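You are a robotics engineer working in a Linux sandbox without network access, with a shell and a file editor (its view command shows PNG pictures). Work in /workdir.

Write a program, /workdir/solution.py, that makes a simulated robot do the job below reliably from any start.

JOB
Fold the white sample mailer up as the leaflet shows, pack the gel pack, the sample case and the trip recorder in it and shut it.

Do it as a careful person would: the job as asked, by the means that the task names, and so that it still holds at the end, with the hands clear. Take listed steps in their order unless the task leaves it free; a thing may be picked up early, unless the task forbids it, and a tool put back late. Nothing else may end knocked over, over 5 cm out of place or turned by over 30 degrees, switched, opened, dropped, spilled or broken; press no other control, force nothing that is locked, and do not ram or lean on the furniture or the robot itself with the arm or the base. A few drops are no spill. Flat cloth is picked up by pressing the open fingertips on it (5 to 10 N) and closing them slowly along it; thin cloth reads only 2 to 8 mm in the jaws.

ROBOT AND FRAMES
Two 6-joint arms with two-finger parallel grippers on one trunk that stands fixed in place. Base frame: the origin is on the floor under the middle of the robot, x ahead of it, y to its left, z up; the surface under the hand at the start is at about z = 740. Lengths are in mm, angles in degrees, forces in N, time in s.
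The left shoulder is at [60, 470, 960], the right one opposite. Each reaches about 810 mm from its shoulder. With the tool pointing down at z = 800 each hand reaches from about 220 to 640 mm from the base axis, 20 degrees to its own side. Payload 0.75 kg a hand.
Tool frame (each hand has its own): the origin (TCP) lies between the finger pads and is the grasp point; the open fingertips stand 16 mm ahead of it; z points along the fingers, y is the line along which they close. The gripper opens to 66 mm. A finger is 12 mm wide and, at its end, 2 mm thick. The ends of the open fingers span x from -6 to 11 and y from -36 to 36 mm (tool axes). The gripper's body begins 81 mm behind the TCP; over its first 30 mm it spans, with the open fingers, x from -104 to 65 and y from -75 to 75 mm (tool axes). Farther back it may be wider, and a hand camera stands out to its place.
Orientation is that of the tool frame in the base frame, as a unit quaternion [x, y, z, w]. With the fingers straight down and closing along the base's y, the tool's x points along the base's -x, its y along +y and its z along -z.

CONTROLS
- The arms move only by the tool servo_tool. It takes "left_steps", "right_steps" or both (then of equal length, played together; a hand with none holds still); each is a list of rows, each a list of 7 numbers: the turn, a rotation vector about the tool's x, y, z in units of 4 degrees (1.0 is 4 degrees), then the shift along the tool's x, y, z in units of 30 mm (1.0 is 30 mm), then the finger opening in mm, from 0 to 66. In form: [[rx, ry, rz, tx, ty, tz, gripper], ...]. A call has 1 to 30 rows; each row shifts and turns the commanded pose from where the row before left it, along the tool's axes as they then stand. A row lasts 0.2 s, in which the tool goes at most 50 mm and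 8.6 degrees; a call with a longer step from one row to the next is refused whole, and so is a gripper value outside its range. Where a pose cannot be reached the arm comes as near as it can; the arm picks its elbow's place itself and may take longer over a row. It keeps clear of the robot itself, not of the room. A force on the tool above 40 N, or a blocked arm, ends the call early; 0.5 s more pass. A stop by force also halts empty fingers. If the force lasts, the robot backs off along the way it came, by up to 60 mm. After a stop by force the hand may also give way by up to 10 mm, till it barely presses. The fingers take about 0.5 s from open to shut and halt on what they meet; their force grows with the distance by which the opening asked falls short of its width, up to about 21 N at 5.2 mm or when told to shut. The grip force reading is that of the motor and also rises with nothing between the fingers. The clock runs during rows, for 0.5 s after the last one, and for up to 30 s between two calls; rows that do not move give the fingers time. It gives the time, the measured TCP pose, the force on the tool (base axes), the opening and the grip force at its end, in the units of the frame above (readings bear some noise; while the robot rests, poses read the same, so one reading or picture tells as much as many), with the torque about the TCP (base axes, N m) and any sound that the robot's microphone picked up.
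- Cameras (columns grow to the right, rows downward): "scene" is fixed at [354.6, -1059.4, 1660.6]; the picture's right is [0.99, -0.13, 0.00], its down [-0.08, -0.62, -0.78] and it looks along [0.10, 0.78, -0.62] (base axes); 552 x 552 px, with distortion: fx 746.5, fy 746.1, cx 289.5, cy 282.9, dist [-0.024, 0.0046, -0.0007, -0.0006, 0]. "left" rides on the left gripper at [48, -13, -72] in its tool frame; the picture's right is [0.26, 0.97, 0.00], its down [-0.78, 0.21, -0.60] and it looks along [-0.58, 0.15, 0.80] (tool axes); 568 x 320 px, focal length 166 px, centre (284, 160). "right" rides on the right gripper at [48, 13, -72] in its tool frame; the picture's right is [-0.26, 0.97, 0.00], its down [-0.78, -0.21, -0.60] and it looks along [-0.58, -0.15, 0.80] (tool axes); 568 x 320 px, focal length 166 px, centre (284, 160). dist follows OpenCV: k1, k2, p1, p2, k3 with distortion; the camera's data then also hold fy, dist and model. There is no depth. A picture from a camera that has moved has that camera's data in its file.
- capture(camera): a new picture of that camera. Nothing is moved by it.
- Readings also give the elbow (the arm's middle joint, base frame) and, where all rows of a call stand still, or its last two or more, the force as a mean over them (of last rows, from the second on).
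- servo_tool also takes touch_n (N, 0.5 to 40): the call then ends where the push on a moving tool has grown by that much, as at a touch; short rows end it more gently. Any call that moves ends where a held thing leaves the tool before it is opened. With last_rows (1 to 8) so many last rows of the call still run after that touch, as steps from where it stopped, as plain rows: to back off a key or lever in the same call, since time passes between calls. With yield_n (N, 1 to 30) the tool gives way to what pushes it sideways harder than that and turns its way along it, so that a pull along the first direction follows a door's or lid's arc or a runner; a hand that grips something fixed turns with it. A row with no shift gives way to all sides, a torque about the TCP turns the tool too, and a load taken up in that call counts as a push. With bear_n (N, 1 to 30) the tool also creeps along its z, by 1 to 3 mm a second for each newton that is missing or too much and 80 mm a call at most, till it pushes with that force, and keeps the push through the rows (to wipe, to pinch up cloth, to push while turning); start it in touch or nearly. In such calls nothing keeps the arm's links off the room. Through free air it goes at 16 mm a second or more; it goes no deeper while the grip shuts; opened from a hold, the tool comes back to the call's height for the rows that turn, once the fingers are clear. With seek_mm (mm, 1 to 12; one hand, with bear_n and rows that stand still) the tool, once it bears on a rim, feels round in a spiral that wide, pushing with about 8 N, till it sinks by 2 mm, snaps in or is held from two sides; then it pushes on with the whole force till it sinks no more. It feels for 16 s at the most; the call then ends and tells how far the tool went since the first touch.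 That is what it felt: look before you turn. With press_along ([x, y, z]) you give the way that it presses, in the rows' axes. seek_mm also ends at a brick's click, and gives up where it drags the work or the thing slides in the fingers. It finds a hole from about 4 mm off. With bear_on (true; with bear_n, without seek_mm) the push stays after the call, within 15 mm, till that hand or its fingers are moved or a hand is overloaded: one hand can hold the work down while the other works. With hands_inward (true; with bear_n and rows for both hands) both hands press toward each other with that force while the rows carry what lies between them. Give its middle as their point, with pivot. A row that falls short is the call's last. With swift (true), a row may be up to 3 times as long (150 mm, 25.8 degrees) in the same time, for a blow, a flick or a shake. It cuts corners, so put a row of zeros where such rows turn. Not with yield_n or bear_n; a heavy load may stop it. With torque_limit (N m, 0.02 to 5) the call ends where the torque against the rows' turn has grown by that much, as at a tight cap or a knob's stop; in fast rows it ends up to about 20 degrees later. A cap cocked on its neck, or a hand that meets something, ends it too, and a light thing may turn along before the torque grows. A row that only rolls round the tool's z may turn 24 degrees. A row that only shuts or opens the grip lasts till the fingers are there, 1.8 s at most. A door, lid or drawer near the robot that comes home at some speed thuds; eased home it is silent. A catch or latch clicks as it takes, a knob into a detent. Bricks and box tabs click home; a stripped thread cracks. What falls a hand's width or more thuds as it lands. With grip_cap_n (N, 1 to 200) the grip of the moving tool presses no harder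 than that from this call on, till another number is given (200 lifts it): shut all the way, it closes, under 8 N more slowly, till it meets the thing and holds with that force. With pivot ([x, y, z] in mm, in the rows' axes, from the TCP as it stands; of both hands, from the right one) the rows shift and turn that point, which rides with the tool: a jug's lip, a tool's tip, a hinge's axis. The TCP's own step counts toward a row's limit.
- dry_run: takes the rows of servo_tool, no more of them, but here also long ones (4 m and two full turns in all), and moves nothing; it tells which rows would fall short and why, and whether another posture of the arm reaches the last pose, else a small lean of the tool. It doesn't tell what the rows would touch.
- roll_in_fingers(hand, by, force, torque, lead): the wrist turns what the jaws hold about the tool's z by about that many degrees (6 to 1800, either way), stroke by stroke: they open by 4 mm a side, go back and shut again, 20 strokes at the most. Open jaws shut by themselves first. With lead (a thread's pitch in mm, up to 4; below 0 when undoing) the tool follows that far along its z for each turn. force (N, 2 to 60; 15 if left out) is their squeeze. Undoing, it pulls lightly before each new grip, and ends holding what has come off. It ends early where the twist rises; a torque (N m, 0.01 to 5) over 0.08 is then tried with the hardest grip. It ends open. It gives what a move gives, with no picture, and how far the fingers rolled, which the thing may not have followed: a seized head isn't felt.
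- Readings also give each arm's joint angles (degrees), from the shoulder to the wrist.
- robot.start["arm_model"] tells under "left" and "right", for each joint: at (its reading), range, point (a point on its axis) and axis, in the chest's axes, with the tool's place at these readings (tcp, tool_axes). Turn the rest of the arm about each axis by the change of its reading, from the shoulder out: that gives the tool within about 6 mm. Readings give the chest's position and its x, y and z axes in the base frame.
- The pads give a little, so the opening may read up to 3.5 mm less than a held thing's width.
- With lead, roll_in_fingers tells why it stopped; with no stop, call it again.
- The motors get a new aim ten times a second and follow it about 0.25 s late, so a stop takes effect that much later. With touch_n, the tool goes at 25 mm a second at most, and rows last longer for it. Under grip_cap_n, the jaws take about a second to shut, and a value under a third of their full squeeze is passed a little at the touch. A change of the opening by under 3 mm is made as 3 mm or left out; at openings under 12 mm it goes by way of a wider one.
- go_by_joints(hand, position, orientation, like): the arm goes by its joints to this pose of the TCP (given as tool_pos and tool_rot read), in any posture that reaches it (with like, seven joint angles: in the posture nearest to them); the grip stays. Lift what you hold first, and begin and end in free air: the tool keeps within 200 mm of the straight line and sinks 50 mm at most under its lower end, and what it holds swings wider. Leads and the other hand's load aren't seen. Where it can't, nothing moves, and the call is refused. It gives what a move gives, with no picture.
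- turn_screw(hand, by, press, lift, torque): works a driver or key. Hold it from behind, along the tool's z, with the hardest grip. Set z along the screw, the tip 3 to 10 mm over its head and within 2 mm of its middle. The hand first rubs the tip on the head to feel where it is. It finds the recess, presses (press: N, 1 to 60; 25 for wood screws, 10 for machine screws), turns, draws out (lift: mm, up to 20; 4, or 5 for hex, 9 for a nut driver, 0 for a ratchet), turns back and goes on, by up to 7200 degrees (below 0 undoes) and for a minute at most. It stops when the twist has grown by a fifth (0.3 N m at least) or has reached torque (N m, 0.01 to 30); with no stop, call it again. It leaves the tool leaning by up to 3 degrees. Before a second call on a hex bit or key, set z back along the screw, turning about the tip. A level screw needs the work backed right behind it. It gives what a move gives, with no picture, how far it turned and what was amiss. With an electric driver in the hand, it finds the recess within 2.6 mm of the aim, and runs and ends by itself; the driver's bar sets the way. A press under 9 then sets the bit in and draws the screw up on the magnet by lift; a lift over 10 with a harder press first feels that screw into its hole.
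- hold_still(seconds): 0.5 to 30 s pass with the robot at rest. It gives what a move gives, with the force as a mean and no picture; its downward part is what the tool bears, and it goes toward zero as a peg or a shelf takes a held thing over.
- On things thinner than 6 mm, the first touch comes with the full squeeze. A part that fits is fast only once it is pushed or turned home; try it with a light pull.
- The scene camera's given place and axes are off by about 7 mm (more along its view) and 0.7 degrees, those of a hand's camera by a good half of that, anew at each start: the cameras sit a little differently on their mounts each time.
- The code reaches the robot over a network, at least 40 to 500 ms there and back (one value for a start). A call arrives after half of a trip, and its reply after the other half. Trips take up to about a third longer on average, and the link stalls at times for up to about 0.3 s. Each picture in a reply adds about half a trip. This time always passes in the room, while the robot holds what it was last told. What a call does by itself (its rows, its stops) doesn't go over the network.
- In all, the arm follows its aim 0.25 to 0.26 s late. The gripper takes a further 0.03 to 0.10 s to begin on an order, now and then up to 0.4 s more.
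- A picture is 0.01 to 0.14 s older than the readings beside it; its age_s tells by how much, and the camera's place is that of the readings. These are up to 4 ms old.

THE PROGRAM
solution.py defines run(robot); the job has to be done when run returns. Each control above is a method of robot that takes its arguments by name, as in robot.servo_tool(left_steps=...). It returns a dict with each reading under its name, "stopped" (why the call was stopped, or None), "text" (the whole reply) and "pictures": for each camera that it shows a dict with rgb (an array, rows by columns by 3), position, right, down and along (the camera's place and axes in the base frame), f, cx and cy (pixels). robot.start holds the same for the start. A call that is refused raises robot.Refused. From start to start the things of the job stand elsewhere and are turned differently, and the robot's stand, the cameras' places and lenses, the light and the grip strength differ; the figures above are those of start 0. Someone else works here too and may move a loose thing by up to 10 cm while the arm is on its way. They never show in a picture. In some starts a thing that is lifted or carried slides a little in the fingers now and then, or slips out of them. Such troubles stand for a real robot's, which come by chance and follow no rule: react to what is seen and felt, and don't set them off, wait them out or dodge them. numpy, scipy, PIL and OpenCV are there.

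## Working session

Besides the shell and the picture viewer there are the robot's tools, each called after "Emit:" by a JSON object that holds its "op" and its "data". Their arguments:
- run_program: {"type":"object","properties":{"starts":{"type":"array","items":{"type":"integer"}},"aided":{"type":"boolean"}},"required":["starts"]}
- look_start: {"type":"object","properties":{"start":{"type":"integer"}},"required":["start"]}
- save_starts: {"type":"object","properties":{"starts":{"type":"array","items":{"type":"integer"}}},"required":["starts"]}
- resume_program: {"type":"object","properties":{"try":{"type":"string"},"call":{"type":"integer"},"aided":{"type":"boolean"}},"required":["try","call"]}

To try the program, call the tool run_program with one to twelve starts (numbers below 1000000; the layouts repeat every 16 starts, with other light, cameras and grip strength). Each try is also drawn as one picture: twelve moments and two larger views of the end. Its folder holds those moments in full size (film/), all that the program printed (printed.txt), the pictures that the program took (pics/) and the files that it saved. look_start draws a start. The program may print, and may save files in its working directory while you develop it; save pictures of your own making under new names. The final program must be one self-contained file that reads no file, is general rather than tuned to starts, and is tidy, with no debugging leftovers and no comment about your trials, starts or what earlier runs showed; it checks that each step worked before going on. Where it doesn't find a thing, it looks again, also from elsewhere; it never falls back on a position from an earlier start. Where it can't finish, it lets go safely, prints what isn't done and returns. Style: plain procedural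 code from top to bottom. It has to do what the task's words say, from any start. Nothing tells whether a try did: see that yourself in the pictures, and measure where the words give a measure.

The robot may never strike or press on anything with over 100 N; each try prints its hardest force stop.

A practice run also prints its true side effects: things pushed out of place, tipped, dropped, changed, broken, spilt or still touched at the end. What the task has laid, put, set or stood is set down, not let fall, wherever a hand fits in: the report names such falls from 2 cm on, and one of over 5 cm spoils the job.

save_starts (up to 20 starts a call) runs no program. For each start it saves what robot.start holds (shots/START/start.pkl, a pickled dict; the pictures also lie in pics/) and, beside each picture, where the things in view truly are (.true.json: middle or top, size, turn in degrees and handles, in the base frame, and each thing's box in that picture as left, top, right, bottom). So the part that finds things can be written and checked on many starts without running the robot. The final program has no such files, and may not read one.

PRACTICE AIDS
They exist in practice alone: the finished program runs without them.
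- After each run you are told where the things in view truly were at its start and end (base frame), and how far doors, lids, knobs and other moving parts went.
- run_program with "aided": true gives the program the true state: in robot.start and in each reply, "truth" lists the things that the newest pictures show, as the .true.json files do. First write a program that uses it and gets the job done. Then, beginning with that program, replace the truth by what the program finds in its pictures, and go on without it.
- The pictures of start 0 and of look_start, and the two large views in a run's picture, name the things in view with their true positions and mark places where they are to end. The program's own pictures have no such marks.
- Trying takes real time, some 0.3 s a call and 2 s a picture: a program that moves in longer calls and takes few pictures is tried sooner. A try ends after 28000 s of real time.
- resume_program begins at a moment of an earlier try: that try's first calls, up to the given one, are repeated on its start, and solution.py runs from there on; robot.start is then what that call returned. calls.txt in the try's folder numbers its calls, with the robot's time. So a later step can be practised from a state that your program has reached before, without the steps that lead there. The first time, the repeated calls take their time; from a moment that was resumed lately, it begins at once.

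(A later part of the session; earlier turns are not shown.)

Emit:
{"op": "run_program", "data": {"starts": [156,157,158,159,160,161,162,163,164,168,169,170]}}

```text
start 156: the program ran to its end; ended at 1209 s after 465 calls; force stops 0; side effects: none; picture: runs/090_start156/film.png
truly, at the start (base frame, mm): white sample mailer middle [429.0, 19.0, 741.0], turned 108.0 degrees; gel pack middle [340.0, 306.0, 751.0], turned 76.0 degrees; white sample mailer inside top [427.0, 19.0, 743.0], turned 108.0 degrees; sample case middle [416.0, -293.0, 752.0], turned -110.0 degrees; trip recorder middle [593.0, -223.0, 749.0], turned 85.0 degrees; white sample mailer left back ear middle [390.0, -112.0, 741.0], turned to 0.0 degrees (shut 90.0, open 0.0); white sample mailer left lid wing middle [314.0, -126.0, 741.0], turned to 0.0 degrees (shut 90.0, open 0.0); white sample mailer left side middle [464.0, -89.0, 741.0], turned to 0.0 degrees (shut 90.0, open 0.0); white sample mailer lid middle [285.0, -28.0, 741.0], turned to -0.0 degrees (shut 90.0, open 0.0); white sample mailer back wall middle [354.0, -5.0, 741.0], turned to -0.0 degrees (shut 90.0, open 0.0); white sample mailer right lid wing middle [251.0, 69.0, 741.0], turned to 0.0 degrees (shut 90.0, open 0.0); white sample mailer right back ear middle [320.0, 102.0, 741.0], turned to 0.0 degrees (shut 90.0, open 0.0); white sample mailer lid flap middle [220.0, -49.0, 741.0], turned to 0.0 degrees (shut 90.0, open 0.0); white sample mailer left front ear middle [540.0, -63.0, 741.0], turned to -0.0 degrees (shut 90.0, open 0.0); white sample mailer right side middle [393.0, 127.0, 741.0], turned to 0.0 degrees (shut 90.0, open 0.0); white sample mailer front wall middle [503.0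, 43.0, 741.0], turned to -0.0 degrees (shut 90.0, open 0.0)
truly, at the end (base frame, mm): white sample mailer middle [425.0, -44.0, 741.0], turned 0.0 degrees; gel pack middle [372.0, -38.0, 754.0], turned -2.0 degrees; white sample mailer inside top [425.0, -43.0, 743.0], turned 0.0 degrees; sample case middle [417.0, -38.0, 755.0], turned 179.0 degrees; trip recorder middle [475.0, -39.0, 752.0], turned -1.0 degrees; white sample mailer left front ear middle [361.0, -98.0, 763.0], turned to 89.5 degrees (shut 90.0, open 0.0); white sample mailer wall top middle [425.0, -98.0, 785.0], turned to 82.4 degrees (shut 90.0, open 0.0); white sample mailer front wall middle [425.0, -101.0, 763.0], turned to 89.4 degrees (shut 90.0, open 0.0); white sample mailer inner wall middle [425.0, -94.0, 764.0], turned to 96.6 degrees (shut 90.0, open 0.0); white sample mailer left side middle [333.0, -44.0, 763.0], turned to 89.9 degrees (shut 90.0, open 0.0); white sample mailer lid middle [425.0, -37.0, 781.0], turned to 96.4 degrees (shut 90.0, open 0.0); white sample mailer left back ear middle [358.0, 9.0, 763.0], turned to 89.4 degrees (shut 90.0, open 0.0); white sample mailer back wall middle [425.0, 13.0, 763.0], turned to 87.3 degrees (shut 90.0, open 0.0); white sample mailer right side middle [516.0, -44.0, 763.0], turned to 89.9 degrees (shut 90.0, open 0.0); white sample mailer right lid wing middle [513.0, -39.0, 766.0], turned to 87.5 degrees (shut 90.0, open 0.0); white sample mailer right back ear middle [492.0, 9.0, 763.0], turned to 89.4 degrees (shut 90.0, open 0.0)
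truly, parts that move: white sample mailer left back ear turns from 90 (shut) to 0 (open) degrees: 0 at the start, -35.7 to 146.3 on the way, 89.4 at the end; white sample mailer left lid wing turns from 90 (shut) to 0 (open) degrees: 0 at the start, -0.9 to 144 on the way, 87.5 at the end; white sample mailer left side turns from 90 (shut) to 0 (open) degrees: 0 at the start, 0 to 148.4 on the way, 89.9 at the end; white sample mailer lid turns from 90 (shut) to 0 (open) degrees: -0 at the start, -8.8 to 96.5 on the way, 96.4 at the end; white sample mailer back wall turns from 90 (shut) to 0 (open) degrees: -0 at the start, -1.8 to 90.7 on the way, 87.3 at the end; white sample mailer right lid wing turns from 90 (shut) to 0 (open) degrees: 0 at the start, -0.1 to 147.9 on the way, 87.5 at the end; white sample mailer right back ear turns from 90 (shut) to 0 (open) degrees: 0 at the start, -28 to 146 on the way, 89.4 at the end; white sample mailer lid flap turns from 90 (shut) to 0 (open) degrees: 0 at the start, -27.2 to 107.1 on the way, 83.1 at the end
The mailer is folded, packed and shut.

start 157: the program ran to its end; ended at 1172 s after 443 calls; force stops 0; side effects: none; picture: runs/090_start157/film.png
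truly, at the start (base frame, mm): white sample mailer middle [453.0, 56.0, 741.0], turned -169.0 degrees; gel pack middle [295.0, 309.0, 751.0], turned -47.0 degrees; white sample mailer inside top [453.0, 54.0, 743.0], turned -169.0 degrees; sample case middle [570.0, -323.0, 752.0], turned -99.0 degrees; trip recorder middle [516.0, -217.0, 749.0], turned 116.0 degrees; white sample mailer wall top middle [432.0, 157.0, 741.0], turned to -0.0 degrees (shut 90.0, open 0.0); white sample mailer inner wall middle [428.0, 181.0, 741.0], turned to 0.0 degrees (shut 90.0, open 0.0); white sample mailer front wall middle [437.0, 132.0, 741.0], turned to -0.0 degrees (shut 90.0, open 0.0); white sample mailer right front ear middle [326.0, 112.0, 741.0], turned to -0.0 degrees (shut 90.0, open 0.0); white sample mailer right side middle [342.0, 33.0, 741.0], turned to 0.0 degrees (shut 90.0, open 0.0); white sample mailer left front ear middle [548.0, 156.0, 741.0], turned to -0.0 degrees (shut 90.0, open 0.0); white sample mailer right lid wing middle [382.0, -115.0, 741.0], turned to 0.0 degrees (shut 90.0, open 0.0); white sample mailer left side middle [564.0, 78.0, 741.0], turned to 0.0 degrees (shut 90.0, open 0.0); white sample mailer back wall middle [468.0, -21.0, 741.0], turned to -0.0 degrees (shut 90.0, open 0.0); white sample mailer right back ear middle [357.0, -43.0, 741.0], turned to 0.0 degrees (shut 90.0, open 0.0); white sample mailer lid flap middle [496.0, -160.0, 741.0], turned to 0.0 degrees (shut 90.0, open 0.0)
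truly, at the end (base frame, mm): white sample mailer middle [428.0, -44.0, 741.0], turned 0.0 degrees; gel pack middle [373.0, -37.0, 754.0], turned -176.0 degrees; white sample mailer inside top [428.0, -43.0, 743.0], turned 0.0 degrees; sample case middle [424.0, -39.0, 755.0], turned 176.0 degrees; trip recorder middle [477.0, -36.0, 752.0], turned -2.0 degrees; white sample mailer wall top middle [428.0, -98.0, 785.0], turned to 87.4 degrees (shut 90.0, open 0.0); white sample mailer front wall middle [428.0, -101.0, 763.0], turned to 89.3 degrees (shut 90.0, open 0.0); white sample mailer inner wall middle [428.0, -94.0, 764.0], turned to 91.7 degrees (shut 90.0, open 0.0); white sample mailer left side middle [336.0, -44.0, 763.0], turned to 89.9 degrees (shut 90.0, open 0.0); white sample mailer lid middle [428.0, -37.0, 781.0], turned to 96.4 degrees (shut 90.0, open 0.0); white sample mailer left back ear middle [361.0, 9.0, 763.0], turned to 89.3 degrees (shut 90.0, open 0.0); white sample mailer back wall middle [428.0, 13.0, 763.0], turned to 87.3 degrees (shut 90.0, open 0.0); white sample mailer right side middle [519.0, -44.0, 763.0], turned to 89.9 degrees (shut 90.0, open 0.0); white sample mailer right lid wing middle [515.0, -39.0, 766.0], turned to 87.5 degrees (shut 90.0, open 0.0); white sample mailer right back ear middle [495.0, 9.0, 763.0], turned to 89.3 degrees (shut 90.0, open 0.0)
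truly, parts that move: white sample mailer wall top turns from 90 (shut) to 0 (open) degrees: -0 at the start, -0 to 98.1 on the way, 87.4 at the end; white sample mailer inner wall turns from 90 (shut) to 0 (open) degrees: 0 at the start, 0 to 113.2 on the way, 91.7 at the end; white sample mailer front wall turns from 90 (shut) to 0 (open) degrees: -0 at the start, -0.1 to 91.9 on the way, 89.3 at the end; white sample mailer right front ear turns from 90 (shut) to 0 (open) degrees: -0 at the start, -22.8 to 146.7 on the way, 89.5 at the end; white sample mailer right side turns from 90 (shut) to 0 (open) degrees: 0 at the start, -0.1 to 144.2 on the way, 89.9 at the end; white sample mailer left front ear turns from 90 (shut) to 0 (open) degrees: -0 at the start, -35 to 146.3 on the way, 89.5 at the end; white sample mailer right lid wing turns from 90 (shut) to 0 (open) degrees: 0 at the start, 0 to 147 on the way, 87.5 at the end; white sample mailer left side turns from 90 (shut) to 0 (open) degrees: 0 at the start, 0 to 148.2 on the way, 89.9 at the end
The mailer is folded, packed and shut.

start 158: the program ran to its end; ended at 1293 s after 490 calls; force stops 0; side effects: none; picture: runs/090_start158/film.png
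truly, at the start (base frame, mm): white sample mailer middle [475.0, -53.0, 741.0], turned 122.0 degrees; gel pack middle [673.0, 328.0, 751.0], turned 135.0 degrees; white sample mailer inside top [473.0, -54.0, 743.0], turned 122.0 degrees; sample case middle [417.0, -357.0, 752.0], turned -85.0 degrees; trip recorder middle [660.0, -179.0, 749.0], turned -41.0 degrees; white sample mailer left lid wing middle [400.0, -222.0, 741.0], turned to 0.0 degrees (shut 90.0, open 0.0); white sample mailer left back ear middle [469.0, -190.0, 741.0], turned to 0.0 degrees (shut 90.0, open 0.0); white sample mailer lid middle [347.0, -134.0, 741.0], turned to -0.0 degrees (shut 90.0, open 0.0); white sample mailer right side middle [414.0, 42.0, 741.0], turned to 0.0 degrees (shut 90.0, open 0.0); white sample mailer lid flap middle [289.0, -171.0, 741.0], turned to 0.0 degrees (shut 90.0, open 0.0); white sample mailer right back ear middle [349.0, 1.0, 741.0], turned to 0.0 degrees (shut 90.0, open 0.0); white sample mailer back wall middle [408.0, -95.0, 741.0], turned to -0.0 degrees (shut 90.0, open 0.0); white sample mailer right front ear middle [482.0, 85.0, 741.0], turned to -0.0 degrees (shut 90.0, open 0.0); white sample mailer left side middle [535.0, -149.0, 741.0], turned to 0.0 degrees (shut 90.0, open 0.0); white sample mailer right lid wing middle [290.0, -49.0, 741.0], turned to 0.0 degrees (shut 90.0, open 0.0); white sample mailer front wall middle [541.0, -11.0, 741.0], turned to -0.0 degrees (shut 90.0, open 0.0)
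truly, at the end (base frame, mm): white sample mailer middle [433.0, -45.0, 741.0], turned 0.0 degrees; gel pack middle [378.0, -39.0, 754.0], turned 1.0 degrees; white sample mailer inside top [433.0, -43.0, 743.0], turned 0.0 degrees; sample case middle [427.0, -39.0, 755.0], turned 179.0 degrees; trip recorder middle [484.0, -35.0, 752.0], turned 179.0 degrees; white sample mailer left front ear middle [369.0, -99.0, 763.0], turned to 89.5 degrees (shut 90.0, open 0.0); white sample mailer wall top middle [434.0, -99.0, 785.0], turned to 89.7 degrees (shut 90.0, open 0.0); white sample mailer front wall middle [434.0, -102.0, 763.0], turned to 89.3 degrees (shut 90.0, open 0.0); white sample mailer inner wall middle [434.0, -95.0, 763.0], turned to 89.4 degrees (shut 90.0, open 0.0); white sample mailer left side middle [342.0, -45.0, 763.0], turned to 89.9 degrees (shut 90.0, open 0.0); white sample mailer lid middle [433.0, -38.0, 781.0], turned to 96.4 degrees (shut 90.0, open 0.0); white sample mailer left back ear middle [366.0, 8.0, 763.0], turned to 89.3 degrees (shut 90.0, open 0.0); white sample mailer back wall middle [433.0, 13.0, 763.0], turned to 87.3 degrees (shut 90.0, open 0.0); white sample mailer right side middle [525.0, -44.0, 763.0], turned to 89.9 degrees (shut 90.0, open 0.0); white sample mailer right back ear middle [500.0, 9.0, 763.0], turned to 89.3 degrees (shut 90.0, open 0.0)
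truly, parts that move: white sample mailer left lid wing turns from 90 (shut) to 0 (open) degrees: 0 at the start, -1.2 to 145.9 on the way, 87.5 at the end; white sample mailer left back ear turns from 90 (shut) to 0 (open) degrees: 0 at the start, -26.7 to 146.2 on the way, 89.3 at the end; white sample mailer lid turns from 90 (shut) to 0 (open) degrees: -0 at the start, -2.5 to 96.5 on the way, 96.4 at the end; white sample mailer right side turns from 90 (shut) to 0 (open) degrees: 0 at the start, -0.1 to 148 on the way, 89.9 at the end; white sample mailer lid flap turns from 90 (shut) to 0 (open) degrees: 0 at the start, -18.2 to 103.9 on the way, 83 at the end; white sample mailer right back ear turns from 90 (shut) to 0 (open) degrees: 0 at the start, -34 to 146.3 on the way, 89.3 at the end; white sample mailer back wall turns from 90 (shut) to 0 (open) degrees: -0 at the start, -1.9 to 90.7 on the way, 87.3 at the end; white sample mailer right front ear turns from 90 (shut) to 0 (open) degrees: -0 at the start, -34.1 to 146.3 on the way, 89.5 at the end
The mailer is folded, packed and shut.

start 159: the program ran to its end; ended at 524 s after 199 calls; force stops 0; side effects: none; picture: runs/090_start159/film.png
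truly, at the start (base frame, mm): white sample mailer middle [441.0, -52.0, 741.0], turned 22.0 degrees; gel pack middle [472.0, 283.0, 751.0], turned -106.0 degrees; white sample mailer inside top [440.0, -51.0, 743.0], turned 22.0 degrees; sample case middle [694.0, -389.0, 752.0], turned -169.0 degrees; trip recorder middle [268.0, -271.0, 749.0], turned 52.0 degrees; white sample mailer lid middle [385.0, 88.0, 741.0], turned to -0.0 degrees (shut 90.0, open 0.0); white sample mailer left lid wing middle [289.0, 53.0, 741.0], turned to 0.0 degrees (shut 90.0, open 0.0); white sample mailer lid flap middle [360.0, 152.0, 741.0], turned to 0.0 degrees (shut 90.0, open 0.0); white sample mailer back wall middle [412.0, 20.0, 741.0], turned to -0.0 degrees (shut 90.0, open 0.0); white sample mailer left back ear middle [307.0, -22.0, 741.0], turned to 0.0 degrees (shut 90.0, open 0.0); white sample mailer right lid wing middle [480.0, 128.0, 741.0], turned to 0.0 degrees (shut 90.0, open 0.0); white sample mailer inner wall middle [488.0, -171.0, 741.0], turned to 0.0 degrees (shut 90.0, open 0.0); white sample mailer left front ear middle [366.0, -169.0, 741.0], turned to -0.0 degrees (shut 90.0, open 0.0); white sample mailer right back ear middle [517.0, 61.0, 741.0], turned to 0.0 degrees (shut 90.0, open 0.0); white sample mailer left side middle [336.0, -94.0, 741.0], turned to 0.0 degrees (shut 90.0, open 0.0); white sample mailer wall top middle [479.0, -148.0, 741.0], turned to -0.0 degrees (shut 90.0, open 0.0)
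truly, at the end (base frame, mm): white sample mailer middle [441.0, -52.0, 741.0], turned 22.0 degrees; gel pack middle [480.0, 437.0, 751.0], turned -1.0 degrees; white sample mailer inside top [440.0, -51.0, 743.0], turned 22.0 degrees; sample case middle [575.0, -446.0, 752.0], turned 180.0 degrees; trip recorder middle [378.0, -446.0, 749.0], turned 0.0 degrees; white sample mailer left front ear middle [366.0, -169.0, 741.0], turned to -0.0 degrees (shut 90.0, open 0.0); white sample mailer lid flap middle [360.0, 152.0, 741.0], turned to 0.0 degrees (shut 90.0, open 0.0); white sample mailer inner wall middle [488.0, -171.0, 741.0], turned to 0.0 degrees (shut 90.0, open 0.0); white sample mailer wall top middle [479.0, -148.0, 741.0], turned to -0.0 degrees (shut 90.0, open 0.0); white sample mailer left side middle [336.0, -94.0, 741.0], turned to 0.0 degrees (shut 90.0, open 0.0); white sample mailer lid middle [385.0, 88.0, 741.0], turned to -0.0 degrees (shut 90.0, open 0.0); white sample mailer right lid wing middle [480.0, 128.0, 741.0], turned to 0.0 degrees (shut 90.0, open 0.0); white sample mailer front wall middle [470.0, -125.0, 741.0], turned to -0.0 degrees (shut 90.0, open 0.0); white sample mailer left lid wing middle [289.0, 53.0, 741.0], turned to 0.0 degrees (shut 90.0, open 0.0); white sample mailer left back ear middle [307.0, -22.0, 741.0], turned to 0.0 degrees (shut 90.0, open 0.0); white sample mailer back wall middle [412.0, 20.0, 741.0], turned to -0.0 degrees (shut 90.0, open 0.0)
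truly, parts that move: white sample mailer lid turns from 90 (shut) to 0 (open) degrees: -0 at the start, -0 to -0 on the way, -0 at the end; white sample mailer left lid wing turns from 90 (shut) to 0 (open) degrees: 0 at the start, 0 to 0 on the way, 0 at the end; white sample mailer lid flap turns from 90 (shut) to 0 (open) degrees: 0 at the start, 0 to 0 on the way, 0 at the end; white sample mailer back wall turns from 90 (shut) to 0 (open) degrees: -0 at the start, -0 to -0 on the way, -0 at the end; white sample mailer left back ear turns from 90 (shut) to 0 (open) degrees: 0 at the start, 0 to 0 on the way, 0 at the end; white sample mailer right lid wing turns from 90 (shut) to 0 (open) degrees: 0 at the start, 0 to 0 on the way, 0 at the end; white sample mailer inner wall turns from 90 (shut) to 0 (open) degrees: 0 at the start, 0 to 0 on the way, 0 at the end; white sample mailer left front ear turns from 90 (shut) to 0 (open) degrees: -0 at the start, -0 to -0 on the way, -0 at the end
Beginning a step again because the trip recorder is not to be seen.
Beginning a step again because the trip recorder is not to be seen.
Given up because the trip recorder is not to be seen. Not done: fold the mailer, pack the gel pack, pack the sample case, pack the trip recorder, shut the mailer.

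start 160: the program ran to its end; ended at 1253 s after 457 calls; force stops 0; side effects: none; picture: runs/090_start160/film.png
truly, at the start (base frame, mm): white sample mailer middle [473.0, -108.0, 741.0], turned 6.0 degrees; gel pack middle [532.0, 361.0, 751.0], turned 54.0 degrees; white sample mailer inside top [473.0, -106.0, 743.0], turned 6.0 degrees; sample case middle [680.0, -340.0, 752.0], turned 163.0 degrees; trip recorder middle [451.0, -367.0, 749.0], turned -35.0 degrees; white sample mailer left lid wing middle [355.0, 34.0, 741.0], turned to 0.0 degrees (shut 90.0, open 0.0); white sample mailer left front ear middle [370.0, -199.0, 741.0], turned to -0.0 degrees (shut 90.0, open 0.0); white sample mailer lid flap middle [450.0, 111.0, 741.0], turned to 0.0 degrees (shut 90.0, open 0.0); white sample mailer lid middle [457.0, 43.0, 741.0], turned to -0.0 degrees (shut 90.0, open 0.0); white sample mailer left side middle [361.0, -120.0, 741.0], turned to 0.0 degrees (shut 90.0, open 0.0); white sample mailer left back ear middle [353.0, -42.0, 741.0], turned to 0.0 degrees (shut 90.0, open 0.0); white sample mailer wall top middle [484.0, -210.0, 741.0], turned to -0.0 degrees (shut 90.0, open 0.0); white sample mailer inner wall middle [487.0, -234.0, 741.0], turned to 0.0 degrees (shut 90.0, open 0.0); white sample mailer front wall middle [482.0, -185.0, 741.0], turned to -0.0 degrees (shut 90.0, open 0.0); white sample mailer back wall middle [465.0, -30.0, 741.0], turned to -0.0 degrees (shut 90.0, open 0.0); white sample mailer right lid wing middle [559.0, 56.0, 741.0], turned to 0.0 degrees (shut 90.0, open 0.0)
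truly, at the end (base frame, mm): white sample mailer middle [428.0, -50.0, 741.0], turned 1.0 degrees; gel pack middle [377.0, -44.0, 754.0], turned 0.0 degrees; white sample mailer inside top [428.0, -49.0, 743.0], turned 1.0 degrees; sample case middle [422.0, -44.0, 755.0], turned 0.0 degrees; trip recorder middle [479.0, -43.0, 752.0], turned 179.0 degrees; white sample mailer left front ear middle [364.0, -105.0, 763.0], turned to 89.5 degrees (shut 90.0, open 0.0); white sample mailer wall top middle [429.0, -104.0, 785.0], turned to 87.6 degrees (shut 90.0, open 0.0); white sample mailer front wall middle [429.0, -107.0, 763.0], turned to 89.4 degrees (shut 90.0, open 0.0); white sample mailer inner wall middle [428.0, -100.0, 764.0], turned to 92.6 degrees (shut 90.0, open 0.0); white sample mailer left side middle [336.0, -51.0, 763.0], turned to 89.9 degrees (shut 90.0, open 0.0); white sample mailer lid middle [428.0, -43.0, 781.0], turned to 96.4 degrees (shut 90.0, open 0.0); white sample mailer left back ear middle [360.0, 2.0, 763.0], turned to 89.3 degrees (shut 90.0, open 0.0); white sample mailer back wall middle [427.0, 7.0, 763.0], turned to 87.3 degrees (shut 90.0, open 0.0); white sample mailer right side middle [519.0, -49.0, 763.0], turned to 89.9 degrees (shut 90.0, open 0.0); white sample mailer right lid wing middle [515.0, -44.0, 766.0], turned to 87.5 degrees (shut 90.0, open 0.0); white sample mailer right back ear middle [494.0, 4.0, 763.0], turned to 89.3 degrees (shut 90.0, open 0.0)
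truly, parts that move: white sample mailer left lid wing turns from 90 (shut) to 0 (open) degrees: 0 at the start, -1.1 to 145.5 on the way, 87.5 at the end; white sample mailer left front ear turns from 90 (shut) to 0 (open) degrees: -0 at the start, -25.5 to 146.5 on the way, 89.5 at the end; white sample mailer lid flap turns from 90 (shut) to 0 (open) degrees: 0 at the start, -18.8 to 105.2 on the way, 81.7 at the end; white sample mailer lid turns from 90 (shut) to 0 (open) degrees: -0 at the start, -4.3 to 96.5 on the way, 96.4 at the end; white sample mailer left side turns from 90 (shut) to 0 (open) degrees: 0 at the start, 0 to 145.1 on the way, 89.9 at the end; white sample mailer left back ear turns from 90 (shut) to 0 (open) degrees: 0 at the start, -25.4 to 146.5 on the way, 89.3 at the end; white sample mailer wall top turns from 90 (shut) to 0 (open) degrees: -0 at the start, -0.2 to 98.6 on the way, 87.6 at the end; white sample mailer inner wall turns from 90 (shut) to 0 (open) degrees: 0 at the start, 0 to 109.7 on the way, 92.6 at the end
The mailer is folded, packed and shut.

start 161: the program ran to its end; ended at 1140 s after 446 calls; force stops 0; side effects: none; picture: runs/090_start161/film.png
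truly, at the start (base frame, mm): white sample mailer middle [312.0, -12.0, 741.0], turned -83.0 degrees; gel pack middle [385.0, 304.0, 751.0], turned 99.0 degrees; white sample mailer inside top [313.0, -11.0, 743.0], turned -83.0 degrees; sample case middle [434.0, -217.0, 752.0], turned 81.0 degrees; trip recorder middle [324.0, -229.0, 749.0], turned -121.0 degrees; white sample mailer left back ear middle [375.0, 110.0, 741.0], turned to 0.0 degrees (shut 90.0, open 0.0); white sample mailer left lid wing middle [452.0, 109.0, 741.0], turned to 0.0 degrees (shut 90.0, open 0.0); white sample mailer left side middle [298.0, 101.0, 741.0], turned to 0.0 degrees (shut 90.0, open 0.0); white sample mailer back wall middle [389.0, -2.0, 741.0], turned to -0.0 degrees (shut 90.0, open 0.0); white sample mailer right side middle [326.0, -124.0, 741.0], turned to 0.0 degrees (shut 90.0, open 0.0); white sample mailer lid middle [462.0, 7.0, 741.0], turned to -0.0 degrees (shut 90.0, open 0.0); white sample mailer right front ear middle [246.0, -134.0, 741.0], turned to -0.0 degrees (shut 90.0, open 0.0); white sample mailer right back ear middle [402.0, -114.0, 741.0], turned to 0.0 degrees (shut 90.0, open 0.0); white sample mailer left front ear middle [218.0, 91.0, 741.0], turned to -0.0 degrees (shut 90.0, open 0.0); white sample mailer lid flap middle [530.0, 15.0, 741.0], turned to 0.0 degrees (shut 90.0, open 0.0); white sample mailer front wall middle [234.0, -21.0, 741.0], turned to -0.0 degrees (shut 90.0, open 0.0)
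truly, at the end (base frame, mm): white sample mailer middle [424.0, -44.0, 741.0], turned 1.0 degrees; gel pack middle [372.0, -38.0, 754.0], turned 1.0 degrees; white sample mailer inside top [424.0, -42.0, 743.0], turned 1.0 degrees; sample case middle [420.0, -37.0, 755.0], turned 0.0 degrees; trip recorder middle [474.0, -36.0, 752.0], turned -1.0 degrees; white sample mailer left front ear middle [360.0, -98.0, 763.0], turned to 89.5 degrees (shut 90.0, open 0.0); white sample mailer wall top middle [425.0, -98.0, 785.0], turned to 88.7 degrees (shut 90.0, open 0.0); white sample mailer front wall middle [425.0, -101.0, 763.0], turned to 89.3 degrees (shut 90.0, open 0.0); white sample mailer inner wall middle [425.0, -94.0, 764.0], turned to 90.4 degrees (shut 90.0, open 0.0); white sample mailer left side middle [332.0, -45.0, 763.0], turned to 89.9 degrees (shut 90.0, open 0.0); white sample mailer lid middle [424.0, -37.0, 781.0], turned to 96.4 degrees (shut 90.0, open 0.0); white sample mailer left back ear middle [356.0, 8.0, 763.0], turned to 89.3 degrees (shut 90.0, open 0.0); white sample mailer back wall middle [423.0, 14.0, 763.0], turned to 87.3 degrees (shut 90.0, open 0.0); white sample mailer right side middle [515.0, -43.0, 763.0], turned to 89.9 degrees (shut 90.0, open 0.0); white sample mailer right lid wing middle [511.0, -37.0, 766.0], turned to 87.5 degrees (shut 90.0, open 0.0); white sample mailer right back ear middle [490.0, 11.0, 763.0], turned to 89.3 degrees (shut 90.0, open 0.0)
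truly, parts that move: white sample mailer left back ear turns from 90 (shut) to 0 (open) degrees: 0 at the start, -28.6 to 145.9 on the way, 89.3 at the end; white sample mailer left lid wing turns from 90 (shut) to 0 (open) degrees: 0 at the start, -1.3 to 145.8 on the way, 87.5 at the end; white sample mailer left side turns from 90 (shut) to 0 (open) degrees: 0 at the start, 0 to 146.8 on the way, 89.9 at the end; white sample mailer back wall turns from 90 (shut) to 0 (open) degrees: -0 at the start, -1 to 90.6 on the way, 87.3 at the end; white sample mailer right side turns from 90 (shut) to 0 (open) degrees: 0 at the start, 0 to 146.6 on the way, 89.9 at the end; white sample mailer lid turns from 90 (shut) to 0 (open) degrees: -0 at the start, -0.9 to 96.5 on the way, 96.4 at the end; white sample mailer right front ear turns from 90 (shut) to 0 (open) degrees: -0 at the start, -28 to 146.3 on the way, 89.5 at the end; white sample mailer right back ear turns from 90 (shut) to 0 (open) degrees: 0 at the start, -28 to 146.3 on the way, 89.3 at the end
The mailer is folded, packed and shut.

start 162: the program ran to its end; ended at 1275 s after 460 calls; force stops 0; side effects: none; picture: runs/090_start162/film.png
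truly, at the start (base frame, mm): white sample mailer middle [400.0, -4.0, 741.0], turned 147.0 degrees; gel pack middle [484.0, 297.0, 751.0], turned -129.0 degrees; white sample mailer inside top [399.0, -5.0, 743.0], turned 147.0 degrees; sample case middle [455.0, -279.0, 752.0], turned 175.0 degrees; trip recorder middle [326.0, -295.0, 749.0], turned 158.0 degrees; white sample mailer lid middle [317.0, -130.0, 741.0], turned to -0.0 degrees (shut 90.0, open 0.0); white sample mailer lid flap middle [280.0, -188.0, 741.0], turned to 0.0 degrees (shut 90.0, open 0.0); white sample mailer right side middle [305.0, 58.0, 741.0], turned to 0.0 degrees (shut 90.0, open 0.0); white sample mailer left lid wing middle [402.0, -188.0, 741.0], turned to 0.0 degrees (shut 90.0, open 0.0); white sample mailer back wall middle [357.0, -69.0, 741.0], turned to -0.0 degrees (shut 90.0, open 0.0); white sample mailer right back ear middle [263.0, -7.0, 741.0], turned to 0.0 degrees (shut 90.0, open 0.0); white sample mailer right front ear middle [349.0, 125.0, 741.0], turned to -0.0 degrees (shut 90.0, open 0.0); white sample mailer right lid wing middle [230.0, -77.0, 741.0], turned to 0.0 degrees (shut 90.0, open 0.0); white sample mailer left back ear middle [452.0, -130.0, 741.0], turned to 0.0 degrees (shut 90.0, open 0.0); white sample mailer front wall middle [442.0, 62.0, 741.0], turned to -0.0 degrees (shut 90.0, open 0.0); white sample mailer wall top middle [456.0, 83.0, 741.0], turned to -0.0 degrees (shut 90.0, open 0.0)
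truly, at the end (base frame, mm): white sample mailer middle [434.0, -41.0, 741.0], turned -1.0 degrees; gel pack middle [384.0, -34.0, 754.0], turned -3.0 degrees; white sample mailer inside top [434.0, -39.0, 743.0], turned -1.0 degrees; sample case middle [429.0, -36.0, 755.0], turned -3.0 degrees; trip recorder middle [483.0, -34.0, 752.0], turned -3.0 degrees; white sample mailer wall top middle [433.0, -95.0, 785.0], turned to 87.1 degrees (shut 90.0, open 0.0); white sample mailer front wall middle [433.0, -98.0, 763.0], turned to 89.3 degrees (shut 90.0, open 0.0); white sample mailer inner wall middle [433.0, -91.0, 764.0], turned to 91.9 degrees (shut 90.0, open 0.0); white sample mailer left side middle [342.0, -40.0, 763.0], turned to 89.9 degrees (shut 90.0, open 0.0); white sample mailer left lid wing middle [346.0, -35.0, 766.0], turned to 87.5 degrees (shut 90.0, open 0.0); white sample mailer lid middle [434.0, -34.0, 781.0], turned to 96.4 degrees (shut 90.0, open 0.0); white sample mailer left back ear middle [367.0, 13.0, 763.0], turned to 89.3 degrees (shut 90.0, open 0.0); white sample mailer back wall middle [434.0, 17.0, 763.0], turned to 87.3 degrees (shut 90.0, open 0.0); white sample mailer right side middle [525.0, -42.0, 763.0], turned to 89.9 degrees (shut 90.0, open 0.0); white sample mailer right lid wing middle [521.0, -36.0, 766.0], turned to 87.6 degrees (shut 90.0, open 0.0); white sample mailer right back ear middle [501.0, 12.0, 763.0], turned to 89.3 degrees (shut 90.0, open 0.0)
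truly, parts that move: white sample mailer lid turns from 90 (shut) to 0 (open) degrees: -0 at the start, -4.3 to 96.5 on the way, 96.4 at the end; white sample mailer lid flap turns from 90 (shut) to 0 (open) degrees: 0 at the start, -17.7 to 106.2 on the way, 83 at the end; white sample mailer right side turns from 90 (shut) to 0 (open) degrees: 0 at the start, -0.1 to 145.7 on the way, 89.9 at the end; white sample mailer left lid wing turns from 90 (shut) to 0 (open) degrees: 0 at the start, -2.1 to 144.9 on the way, 87.5 at the end; white sample mailer back wall turns from 90 (shut) to 0 (open) degrees: -0 at the start, -0.5 to 90.7 on the way, 87.3 at the end; white sample mailer right back ear turns from 90 (shut) to 0 (open) degrees: 0 at the start, -26.9 to 145.8 on the way, 89.3 at the end; white sample mailer right front ear turns from 90 (shut) to 0 (open) degrees: -0 at the start, -27 to 146.2 on the way, 89.5 at the end; white sample mailer right lid wing turns from 90 (shut) to 0 (open) degrees: 0 at the start, 0 to 149.4 on the way, 87.6 at the end
The mailer is folded, packed and shut.

start 163: the program ran to its end; ended at 1207 s after 457 calls; force stops 1, the hardest at 40 N; side effects: none; picture: runs/090_start163/film.png
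truly, at the start (base frame, mm): white sample mailer middle [391.0, -35.0, 741.0], turned -17.0 degrees; gel pack middle [458.0, 293.0, 751.0], turned -65.0 degrees; white sample mailer inside top [391.0, -33.0, 743.0], turned -17.0 degrees; sample case middle [498.0, -301.0, 752.0], turned 46.0 degrees; trip recorder middle [362.0, -284.0, 749.0], turned -139.0 degrees; white sample mailer left back ear middle [305.0, 72.0, 741.0], turned to 0.0 degrees (shut 90.0, open 0.0); white sample mailer left lid wing middle [337.0, 142.0, 741.0], turned to 0.0 degrees (shut 90.0, open 0.0); white sample mailer back wall middle [413.0, 40.0, 741.0], turned to -0.0 degrees (shut 90.0, open 0.0); white sample mailer lid middle [434.0, 110.0, 741.0], turned to -0.0 degrees (shut 90.0, open 0.0); white sample mailer left side middle [282.0, -2.0, 741.0], turned to 0.0 degrees (shut 90.0, open 0.0); white sample mailer lid flap middle [454.0, 176.0, 741.0], turned to 0.0 degrees (shut 90.0, open 0.0); white sample mailer left front ear middle [259.0, -79.0, 741.0], turned to -0.0 degrees (shut 90.0, open 0.0); white sample mailer right lid wing middle [533.0, 83.0, 741.0], turned to 0.0 degrees (shut 90.0, open 0.0); white sample mailer front wall middle [368.0, -110.0, 741.0], turned to -0.0 degrees (shut 90.0, open 0.0); white sample mailer right back ear middle [521.0, 7.0, 741.0], turned to 0.0 degrees (shut 90.0, open 0.0); white sample mailer inner wall middle [354.0, -157.0, 741.0], turned to 0.0 degrees (shut 90.0, open 0.0)
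truly, at the end (base frame, mm): white sample mailer middle [426.0, -43.0, 741.0], turned -1.0 degrees; gel pack middle [375.0, -35.0, 754.0], turned -179.0 degrees; white sample mailer inside top [426.0, -41.0, 743.0], turned -1.0 degrees; sample case middle [422.0, -37.0, 755.0], turned -2.0 degrees; trip recorder middle [478.0, -33.0, 752.0], turned 177.0 degrees; white sample mailer wall top middle [426.0, -97.0, 785.0], turned to 88.9 degrees (shut 90.0, open 0.0); white sample mailer front wall middle [426.0, -100.0, 763.0], turned to 89.3 degrees (shut 90.0, open 0.0); white sample mailer inner wall middle [426.0, -93.0, 764.0], turned to 90.2 degrees (shut 90.0, open 0.0); white sample mailer left side middle [335.0, -42.0, 763.0], turned to 89.9 degrees (shut 90.0, open 0.0); white sample mailer left lid wing middle [339.0, -36.0, 766.0], turned to 87.5 degrees (shut 90.0, open 0.0); white sample mailer lid middle [427.0, -36.0, 781.0], turned to 96.4 degrees (shut 90.0, open 0.0); white sample mailer left back ear middle [360.0, 11.0, 763.0], turned to 89.3 degrees (shut 90.0, open 0.0); white sample mailer back wall middle [427.0, 15.0, 763.0], turned to 87.3 degrees (shut 90.0, open 0.0); white sample mailer right side middle [518.0, -44.0, 763.0], turned to 89.9 degrees (shut 90.0, open 0.0); white sample mailer right lid wing middle [514.0, -39.0, 766.0], turned to 87.5 degrees (shut 90.0, open 0.0); white sample mailer right back ear middle [494.0, 9.0, 763.0], turned to 89.3 degrees (shut 90.0, open 0.0)
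truly, parts that move: white sample mailer left back ear turns from 90 (shut) to 0 (open) degrees: 0 at the start, -31.8 to 146.1 on the way, 89.3 at the end; white sample mailer left lid wing turns from 90 (shut) to 0 (open) degrees: 0 at the start, -0.8 to 146.3 on the way, 87.5 at the end; white sample mailer back wall turns from 90 (shut) to 0 (open) degrees: -0 at the start, -1 to 90.7 on the way, 87.3 at the end; white sample mailer lid turns from 90 (shut) to 0 (open) degrees: -0 at the start, -5 to 96.5 on the way, 96.4 at the end; white sample mailer left side turns from 90 (shut) to 0 (open) degrees: 0 at the start, 0 to 147.5 on the way, 89.9 at the end; white sample mailer lid flap turns from 90 (shut) to 0 (open) degrees: 0 at the start, -14 to 105.4 on the way, 82.9 at the end; white sample mailer left front ear turns from 90 (shut) to 0 (open) degrees: -0 at the start, -31.9 to 146.7 on the way, 89.5 at the end; white sample mailer right lid wing turns from 90 (shut) to 0 (open) degrees: 0 at the start, -0.7 to 148 on the way, 87.5 at the end
The mailer is folded, packed and shut.

start 164: the program ran to its end; ended at 1206 s after 470 calls; force stops 0; side effects: none; picture: runs/090_start164/film.png
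truly, at the start (base frame, mm): white sample mailer middle [412.0, 45.0, 741.0], turned -176.0 degrees; gel pack middle [509.0, 309.0, 751.0], turned -161.0 degrees; white sample mailer inside top [413.0, 44.0, 743.0], turned -176.0 degrees; sample case middle [687.0, -293.0, 752.0], turned 123.0 degrees; trip recorder middle [435.0, -330.0, 749.0], turned 149.0 degrees; white sample mailer right front ear middle [295.0, 118.0, 741.0], turned to -0.0 degrees (shut 90.0, open 0.0); white sample mailer right side middle [300.0, 38.0, 741.0], turned to 0.0 degrees (shut 90.0, open 0.0); white sample mailer front wall middle [407.0, 124.0, 741.0], turned to -0.0 degrees (shut 90.0, open 0.0); white sample mailer wall top middle [406.0, 148.0, 741.0], turned to -0.0 degrees (shut 90.0, open 0.0); white sample mailer inner wall middle [404.0, 173.0, 741.0], turned to 0.0 degrees (shut 90.0, open 0.0); white sample mailer right back ear middle [305.0, -39.0, 741.0], turned to 0.0 degrees (shut 90.0, open 0.0); white sample mailer back wall middle [418.0, -33.0, 741.0], turned to -0.0 degrees (shut 90.0, open 0.0); white sample mailer left front ear middle [520.0, 133.0, 741.0], turned to -0.0 degrees (shut 90.0, open 0.0); white sample mailer left side middle [525.0, 53.0, 741.0], turned to 0.0 degrees (shut 90.0, open 0.0); white sample mailer right lid wing middle [320.0, -115.0, 741.0], turned to 0.0 degrees (shut 90.0, open 0.0); white sample mailer lid middle [422.0, -105.0, 741.0], turned to -0.0 degrees (shut 90.0, open 0.0)
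truly, at the end (base frame, mm): white sample mailer middle [431.0, -48.0, 741.0], turned 0.0 degrees; gel pack middle [376.0, -41.0, 754.0], turned -1.0 degrees; white sample mailer inside top [431.0, -46.0, 743.0], turned 0.0 degrees; sample case middle [424.0, -41.0, 755.0], turned -1.0 degrees; trip recorder middle [481.0, -38.0, 752.0], turned -2.0 degrees; white sample mailer wall top middle [431.0, -101.0, 785.0], turned to 87.9 degrees (shut 90.0, open 0.0); white sample mailer front wall middle [431.0, -105.0, 763.0], turned to 89.3 degrees (shut 90.0, open 0.0); white sample mailer inner wall middle [431.0, -98.0, 764.0], turned to 91.1 degrees (shut 90.0, open 0.0); white sample mailer left side middle [339.0, -48.0, 763.0], turned to 89.9 degrees (shut 90.0, open 0.0); white sample mailer left lid wing middle [343.0, -42.0, 766.0], turned to 87.5 degrees (shut 90.0, open 0.0); white sample mailer lid middle [431.0, -41.0, 781.0], turned to 96.4 degrees (shut 90.0, open 0.0); white sample mailer left back ear middle [364.0, 5.0, 763.0], turned to 89.3 degrees (shut 90.0, open 0.0); white sample mailer back wall middle [431.0, 10.0, 763.0], turned to 87.3 degrees (shut 90.0, open 0.0); white sample mailer right side middle [522.0, -48.0, 763.0], turned to 89.9 degrees (shut 90.0, open 0.0); white sample mailer right lid wing middle [519.0, -42.0, 766.0], turned to 87.5 degrees (shut 90.0, open 0.0); white sample mailer right back ear middle [498.0, 6.0, 763.0], turned to 89.3 degrees (shut 90.0, open 0.0)
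truly, parts that move: white sample mailer right front ear turns from 90 (shut) to 0 (open) degrees: -0 at the start, -27.9 to 146.6 on the way, 89.6 at the end; white sample mailer right side turns from 90 (shut) to 0 (open) degrees: 0 at the start, -0.1 to 146.3 on the way, 89.9 at the end; white sample mailer front wall turns from 90 (shut) to 0 (open) degrees: -0 at the start, -0.1 to 92 on the way, 89.3 at the end; white sample mailer wall top turns from 90 (shut) to 0 (open) degrees: -0 at the start, -0.1 to 98.3 on the way, 87.9 at the end; white sample mailer inner wall turns from 90 (shut) to 0 (open) degrees: 0 at the start, 0 to 111.1 on the way, 91.1 at the end; white sample mailer right back ear turns from 90 (shut) to 0 (open) degrees: 0 at the start, -27.9 to 146 on the way, 89.3 at the end; white sample mailer back wall turns from 90 (shut) to 0 (open) degrees: -0 at the start, -0.6 to 90.7 on the way, 87.3 at the end; white sample mailer left front ear turns from 90 (shut) to 0 (open) degrees: -0 at the start, -31.1 to 145.8 on the way, 89.5 at the end
The mailer is folded, packed and shut.

start 168: the program ran to its end; ended at 1304 s after 460 calls; force stops 0; side effects: none; picture: runs/090_start168/film.png
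truly, at the start (base frame, mm): white sample mailer middle [425.0, -4.0, 741.0], turned -177.0 degrees; gel pack middle [634.0, 300.0, 751.0], turned -144.0 degrees; white sample mailer inside top [425.0, -6.0, 743.0], turned -177.0 degrees; sample case middle [555.0, -348.0, 752.0], turned 13.0 degrees; trip recorder middle [647.0, -151.0, 749.0], turned -116.0 degrees; white sample mailer right front ear middle [308.0, 71.0, 741.0], turned to -0.0 degrees (shut 90.0, open 0.0); white sample mailer wall top middle [420.0, 99.0, 741.0], turned to -0.0 degrees (shut 90.0, open 0.0); white sample mailer inner wall middle [419.0, 123.0, 741.0], turned to 0.0 degrees (shut 90.0, open 0.0); white sample mailer front wall middle [421.0, 74.0, 741.0], turned to -0.0 degrees (shut 90.0, open 0.0); white sample mailer right side middle [312.0, -10.0, 741.0], turned to 0.0 degrees (shut 90.0, open 0.0); white sample mailer right lid wing middle [329.0, -163.0, 741.0], turned to 0.0 degrees (shut 90.0, open 0.0); white sample mailer lid flap middle [435.0, -224.0, 741.0], turned to 0.0 degrees (shut 90.0, open 0.0); white sample mailer lid middle [432.0, -155.0, 741.0], turned to -0.0 degrees (shut 90.0, open 0.0); white sample mailer right back ear middle [315.0, -87.0, 741.0], turned to 0.0 degrees (shut 90.0, open 0.0); white sample mailer left front ear middle [534.0, 81.0, 741.0], turned to -0.0 degrees (shut 90.0, open 0.0); white sample mailer back wall middle [428.0, -83.0, 741.0], turned to -0.0 degrees (shut 90.0, open 0.0)
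truly, at the end (base frame, mm): white sample mailer middle [429.0, -49.0, 741.0], turned 0.0 degrees; gel pack middle [376.0, -42.0, 754.0], turned -3.0 degrees; white sample mailer inside top [429.0, -47.0, 743.0], turned 0.0 degrees; sample case middle [421.0, -43.0, 755.0], turned 179.0 degrees; trip recorder middle [477.0, -42.0, 752.0], turned 180.0 degrees; white sample mailer wall top middle [429.0, -103.0, 785.0], turned to 85.3 degrees (shut 90.0, open 0.0); white sample mailer front wall middle [429.0, -106.0, 763.0], turned to 89.3 degrees (shut 90.0, open 0.0); white sample mailer inner wall middle [429.0, -99.0, 764.0], turned to 93.7 degrees (shut 90.0, open 0.0); white sample mailer left side middle [338.0, -49.0, 763.0], turned to 89.9 degrees (shut 90.0, open 0.0); white sample mailer lid middle [429.0, -42.0, 781.0], turned to 96.4 degrees (shut 90.0, open 0.0); white sample mailer left back ear middle [362.0, 5.0, 763.0], turned to 89.3 degrees (shut 90.0, open 0.0); white sample mailer back wall middle [430.0, 8.0, 763.0], turned to 87.3 degrees (shut 90.0, open 0.0); white sample mailer right side middle [521.0, -50.0, 763.0], turned to 89.9 degrees (shut 90.0, open 0.0); white sample mailer right lid wing middle [517.0, -44.0, 766.0], turned to 87.5 degrees (shut 90.0, open 0.0); white sample mailer right back ear middle [497.0, 4.0, 763.0], turned to 89.3 degrees (shut 90.0, open 0.0)
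truly, parts that move: white sample mailer right front ear turns from 90 (shut) to 0 (open) degrees: -0 at the start, -34.6 to 146.8 on the way, 89.6 at the end; white sample mailer wall top turns from 90 (shut) to 0 (open) degrees: -0 at the start, -0 to 98.3 on the way, 85.3 at the end; white sample mailer inner wall turns from 90 (shut) to 0 (open) degrees: 0 at the start, 0 to 111.7 on the way, 93.7 at the end; white sample mailer front wall turns from 90 (shut) to 0 (open) degrees: -0 at the start, -0.1 to 91.8 on the way, 89.3 at the end; white sample mailer right side turns from 90 (shut) to 0 (open) degrees: 0 at the start, 0 to 148.1 on the way, 89.9 at the end; white sample mailer right lid wing turns from 90 (shut) to 0 (open) degrees: 0 at the start, 0 to 149.1 on the way, 87.5 at the end; white sample mailer lid flap turns from 90 (shut) to 0 (open) degrees: 0 at the start, -12 to 103.1 on the way, 83.1 at the end; white sample mailer lid turns from 90 (shut) to 0 (open) degrees: -0 at the start, -6.8 to 96.5 on the way, 96.4 at the end
The mailer is folded, packed and shut.

start 169: the program ran to its end; ended at 1173 s after 456 calls; force stops 0; side effects: none; picture: runs/090_start169/film.png
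truly, at the start (base frame, mm): white sample mailer middle [446.0, 132.0, 741.0], turned 178.0 degrees; gel pack middle [332.0, 322.0, 751.0], turned 46.0 degrees; white sample mailer inside top [446.0, 131.0, 743.0], turned 178.0 degrees; sample case middle [635.0, -225.0, 752.0], turned -142.0 degrees; trip recorder middle [462.0, -342.0, 749.0], turned 3.0 degrees; white sample mailer right front ear middle [336.0, 217.0, 741.0], turned to -0.0 degrees (shut 90.0, open 0.0); white sample mailer right side middle [333.0, 137.0, 741.0], turned to 0.0 degrees (shut 90.0, open 0.0); white sample mailer front wall middle [449.0, 210.0, 741.0], turned to -0.0 degrees (shut 90.0, open 0.0); white sample mailer wall top middle [450.0, 235.0, 741.0], turned to -0.0 degrees (shut 90.0, open 0.0); white sample mailer inner wall middle [451.0, 260.0, 741.0], turned to 0.0 degrees (shut 90.0, open 0.0); white sample mailer right back ear middle [330.0, 59.0, 741.0], turned to 0.0 degrees (shut 90.0, open 0.0); white sample mailer back wall middle [443.0, 54.0, 741.0], turned to -0.0 degrees (shut 90.0, open 0.0); white sample mailer right lid wing middle [337.0, -17.0, 741.0], turned to 0.0 degrees (shut 90.0, open 0.0); white sample mailer lid flap middle [437.0, -87.0, 741.0], turned to 0.0 degrees (shut 90.0, open 0.0); white sample mailer left front ear middle [562.0, 208.0, 741.0], turned to -0.0 degrees (shut 90.0, open 0.0); white sample mailer lid middle [440.0, -19.0, 741.0], turned to -0.0 degrees (shut 90.0, open 0.0)
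truly, at the end (base frame, mm): white sample mailer middle [426.0, -49.0, 741.0], turned 0.0 degrees; gel pack middle [375.0, -41.0, 754.0], turned 180.0 degrees; white sample mailer inside top [426.0, -47.0, 743.0], turned 0.0 degrees; sample case middle [423.0, -41.0, 755.0], turned 175.0 degrees; trip recorder middle [476.0, -41.0, 752.0], turned 178.0 degrees; white sample mailer wall top middle [426.0, -102.0, 785.0], turned to 88.3 degrees (shut 90.0, open 0.0); white sample mailer front wall middle [426.0, -105.0, 763.0], turned to 89.3 degrees (shut 90.0, open 0.0); white sample mailer inner wall middle [426.0, -98.0, 764.0], turned to 90.8 degrees (shut 90.0, open 0.0); white sample mailer left side middle [334.0, -48.0, 763.0], turned to 89.9 degrees (shut 90.0, open 0.0); white sample mailer left lid wing middle [338.0, -43.0, 766.0], turned to 87.5 degrees (shut 90.0, open 0.0); white sample mailer lid middle [426.0, -42.0, 781.0], turned to 96.4 degrees (shut 90.0, open 0.0); white sample mailer left back ear middle [359.0, 5.0, 763.0], turned to 89.3 degrees (shut 90.0, open 0.0); white sample mailer back wall middle [426.0, 9.0, 763.0], turned to 87.3 degrees (shut 90.0, open 0.0); white sample mailer right side middle [517.0, -49.0, 763.0], turned to 89.9 degrees (shut 90.0, open 0.0); white sample mailer right back ear middle [493.0, 5.0, 763.0], turned to 89.3 degrees (shut 90.0, open 0.0)
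truly, parts that move: white sample mailer right front ear turns from 90 (shut) to 0 (open) degrees: -0 at the start, -34.7 to 146.5 on the way, 89.5 at the end; white sample mailer right side turns from 90 (shut) to 0 (open) degrees: 0 at the start, 0 to 148.1 on the way, 89.9 at the end; white sample mailer front wall turns from 90 (shut) to 0 (open) degrees: -0 at the start, -0.1 to 91.7 on the way, 89.3 at the end; white sample mailer wall top turns from 90 (shut) to 0 (open) degrees: -0 at the start, -1.5 to 98 on the way, 88.3 at the end; white sample mailer inner wall turns from 90 (shut) to 0 (open) degrees: 0 at the start, -1.1 to 111.1 on the way, 90.8 at the end; white sample mailer right back ear turns from 90 (shut) to 0 (open) degrees: 0 at the start, -34.7 to 146.1 on the way, 89.3 at the end; white sample mailer back wall turns from 90 (shut) to 0 (open) degrees: -0 at the start, -1.5 to 90.7 on the way, 87.3 at the end; white sample mailer right lid wing turns from 90 (shut) to 0 (open) degrees: 0 at the start, -0.1 to 147.2 on the way, 87.5 at the end
The mailer is folded, packed and shut.

start 170: the program ran to its end; ended at 1279 s after 447 calls; force stops 0; side effects: none; picture: runs/090_start170/film.png
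truly, at the start (base frame, mm): white sample mailer middle [291.0, 32.0, 741.0], turned -57.0 degrees; gel pack middle [429.0, 337.0, 751.0], turned -124.0 degrees; white sample mailer inside top [292.0, 33.0, 743.0], turned -57.0 degrees; sample case middle [580.0, -257.0, 752.0], turned -26.0 degrees; trip recorder middle [245.0, -246.0, 749.0], turned -13.0 degrees; white sample mailer right side middle [352.0, -64.0, 741.0], turned to 0.0 degrees (shut 90.0, open 0.0); white sample mailer right front ear middle [284.0, -107.0, 741.0], turned to -0.0 degrees (shut 90.0, open 0.0); white sample mailer right back ear middle [417.0, -22.0, 741.0], turned to 0.0 degrees (shut 90.0, open 0.0); white sample mailer left back ear middle [295.0, 169.0, 741.0], turned to 0.0 degrees (shut 90.0, open 0.0); white sample mailer back wall middle [357.0, 74.0, 741.0], turned to -0.0 degrees (shut 90.0, open 0.0); white sample mailer left lid wing middle [365.0, 201.0, 741.0], turned to 0.0 degrees (shut 90.0, open 0.0); white sample mailer lid middle [418.0, 113.0, 741.0], turned to -0.0 degrees (shut 90.0, open 0.0); white sample mailer left side middle [230.0, 127.0, 741.0], turned to 0.0 degrees (shut 90.0, open 0.0); white sample mailer right lid wing middle [475.0, 28.0, 741.0], turned to 0.0 degrees (shut 90.0, open 0.0); white sample mailer lid flap middle [476.0, 150.0, 741.0], turned to 0.0 degrees (shut 90.0, open 0.0); white sample mailer front wall middle [225.0, -10.0, 741.0], turned to -0.0 degrees (shut 90.0, open 0.0)
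truly, at the end (base frame, mm): white sample mailer middle [428.0, -42.0, 741.0], turned 1.0 degrees; gel pack middle [375.0, -36.0, 754.0], turned 179.0 degrees; white sample mailer inside top [428.0, -41.0, 743.0], turned 1.0 degrees; sample case middle [422.0, -35.0, 755.0], turned -178.0 degrees; trip recorder middle [478.0, -34.0, 752.0], turned 179.0 degrees; white sample mailer wall top middle [429.0, -96.0, 785.0], turned to 88.8 degrees (shut 90.0, open 0.0); white sample mailer front wall middle [429.0, -99.0, 763.0], turned to 89.3 degrees (shut 90.0, open 0.0); white sample mailer inner wall middle [429.0, -92.0, 764.0], turned to 90.4 degrees (shut 90.0, open 0.0); white sample mailer lid flap middle [429.0, -87.0, 761.0], turned to 83.0 degrees (shut 90.0, open 0.0); white sample mailer left side middle [337.0, -44.0, 763.0], turned to 89.9 degrees (shut 90.0, open 0.0); white sample mailer left lid wing middle [341.0, -38.0, 766.0], turned to 87.5 degrees (shut 90.0, open 0.0); white sample mailer lid middle [428.0, -35.0, 781.0], turned to 96.4 degrees (shut 90.0, open 0.0); white sample mailer left back ear middle [360.0, 10.0, 763.0], turned to 89.3 degrees (shut 90.0, open 0.0); white sample mailer back wall middle [427.0, 15.0, 763.0], turned to 87.3 degrees (shut 90.0, open 0.0); white sample mailer right side middle [520.0, -41.0, 763.0], turned to 89.9 degrees (shut 90.0, open 0.0); white sample mailer right lid wing middle [516.0, -35.0, 766.0], turned to 87.5 degrees (shut 90.0, open 0.0)
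truly, parts that move: white sample mailer right side turns from 90 (shut) to 0 (open) degrees: 0 at the start, 0 to 146 on the way, 89.9 at the end; white sample mailer right front ear turns from 90 (shut) to 0 (open) degrees: -0 at the start, -27.8 to 146.3 on the way, 89.5 at the end; white sample mailer right back ear turns from 90 (shut) to 0 (open) degrees: 0 at the start, -27.7 to 146.3 on the way, 89.3 at the end; white sample mailer left back ear turns from 90 (shut) to 0 (open) degrees: 0 at the start, -33.8 to 145.8 on the way, 89.3 at the end; white sample mailer back wall turns from 90 (shut) to 0 (open) degrees: -0 at the start, -1.3 to 90.6 on the way, 87.3 at the end; white sample mailer left lid wing turns from 90 (shut) to 0 (open) degrees: 0 at the start, -1.2 to 144.6 on the way, 87.5 at the end; white sample mailer lid turns from 90 (shut) to 0 (open) degrees: -0 at the start, -5.3 to 96.5 on the way, 96.4 at the end; white sample mailer left side turns from 90 (shut) to 0 (open) degrees: 0 at the start, 0 to 147.9 on the way, 89.9 at the end
The mailer is folded, packed and shut.
```

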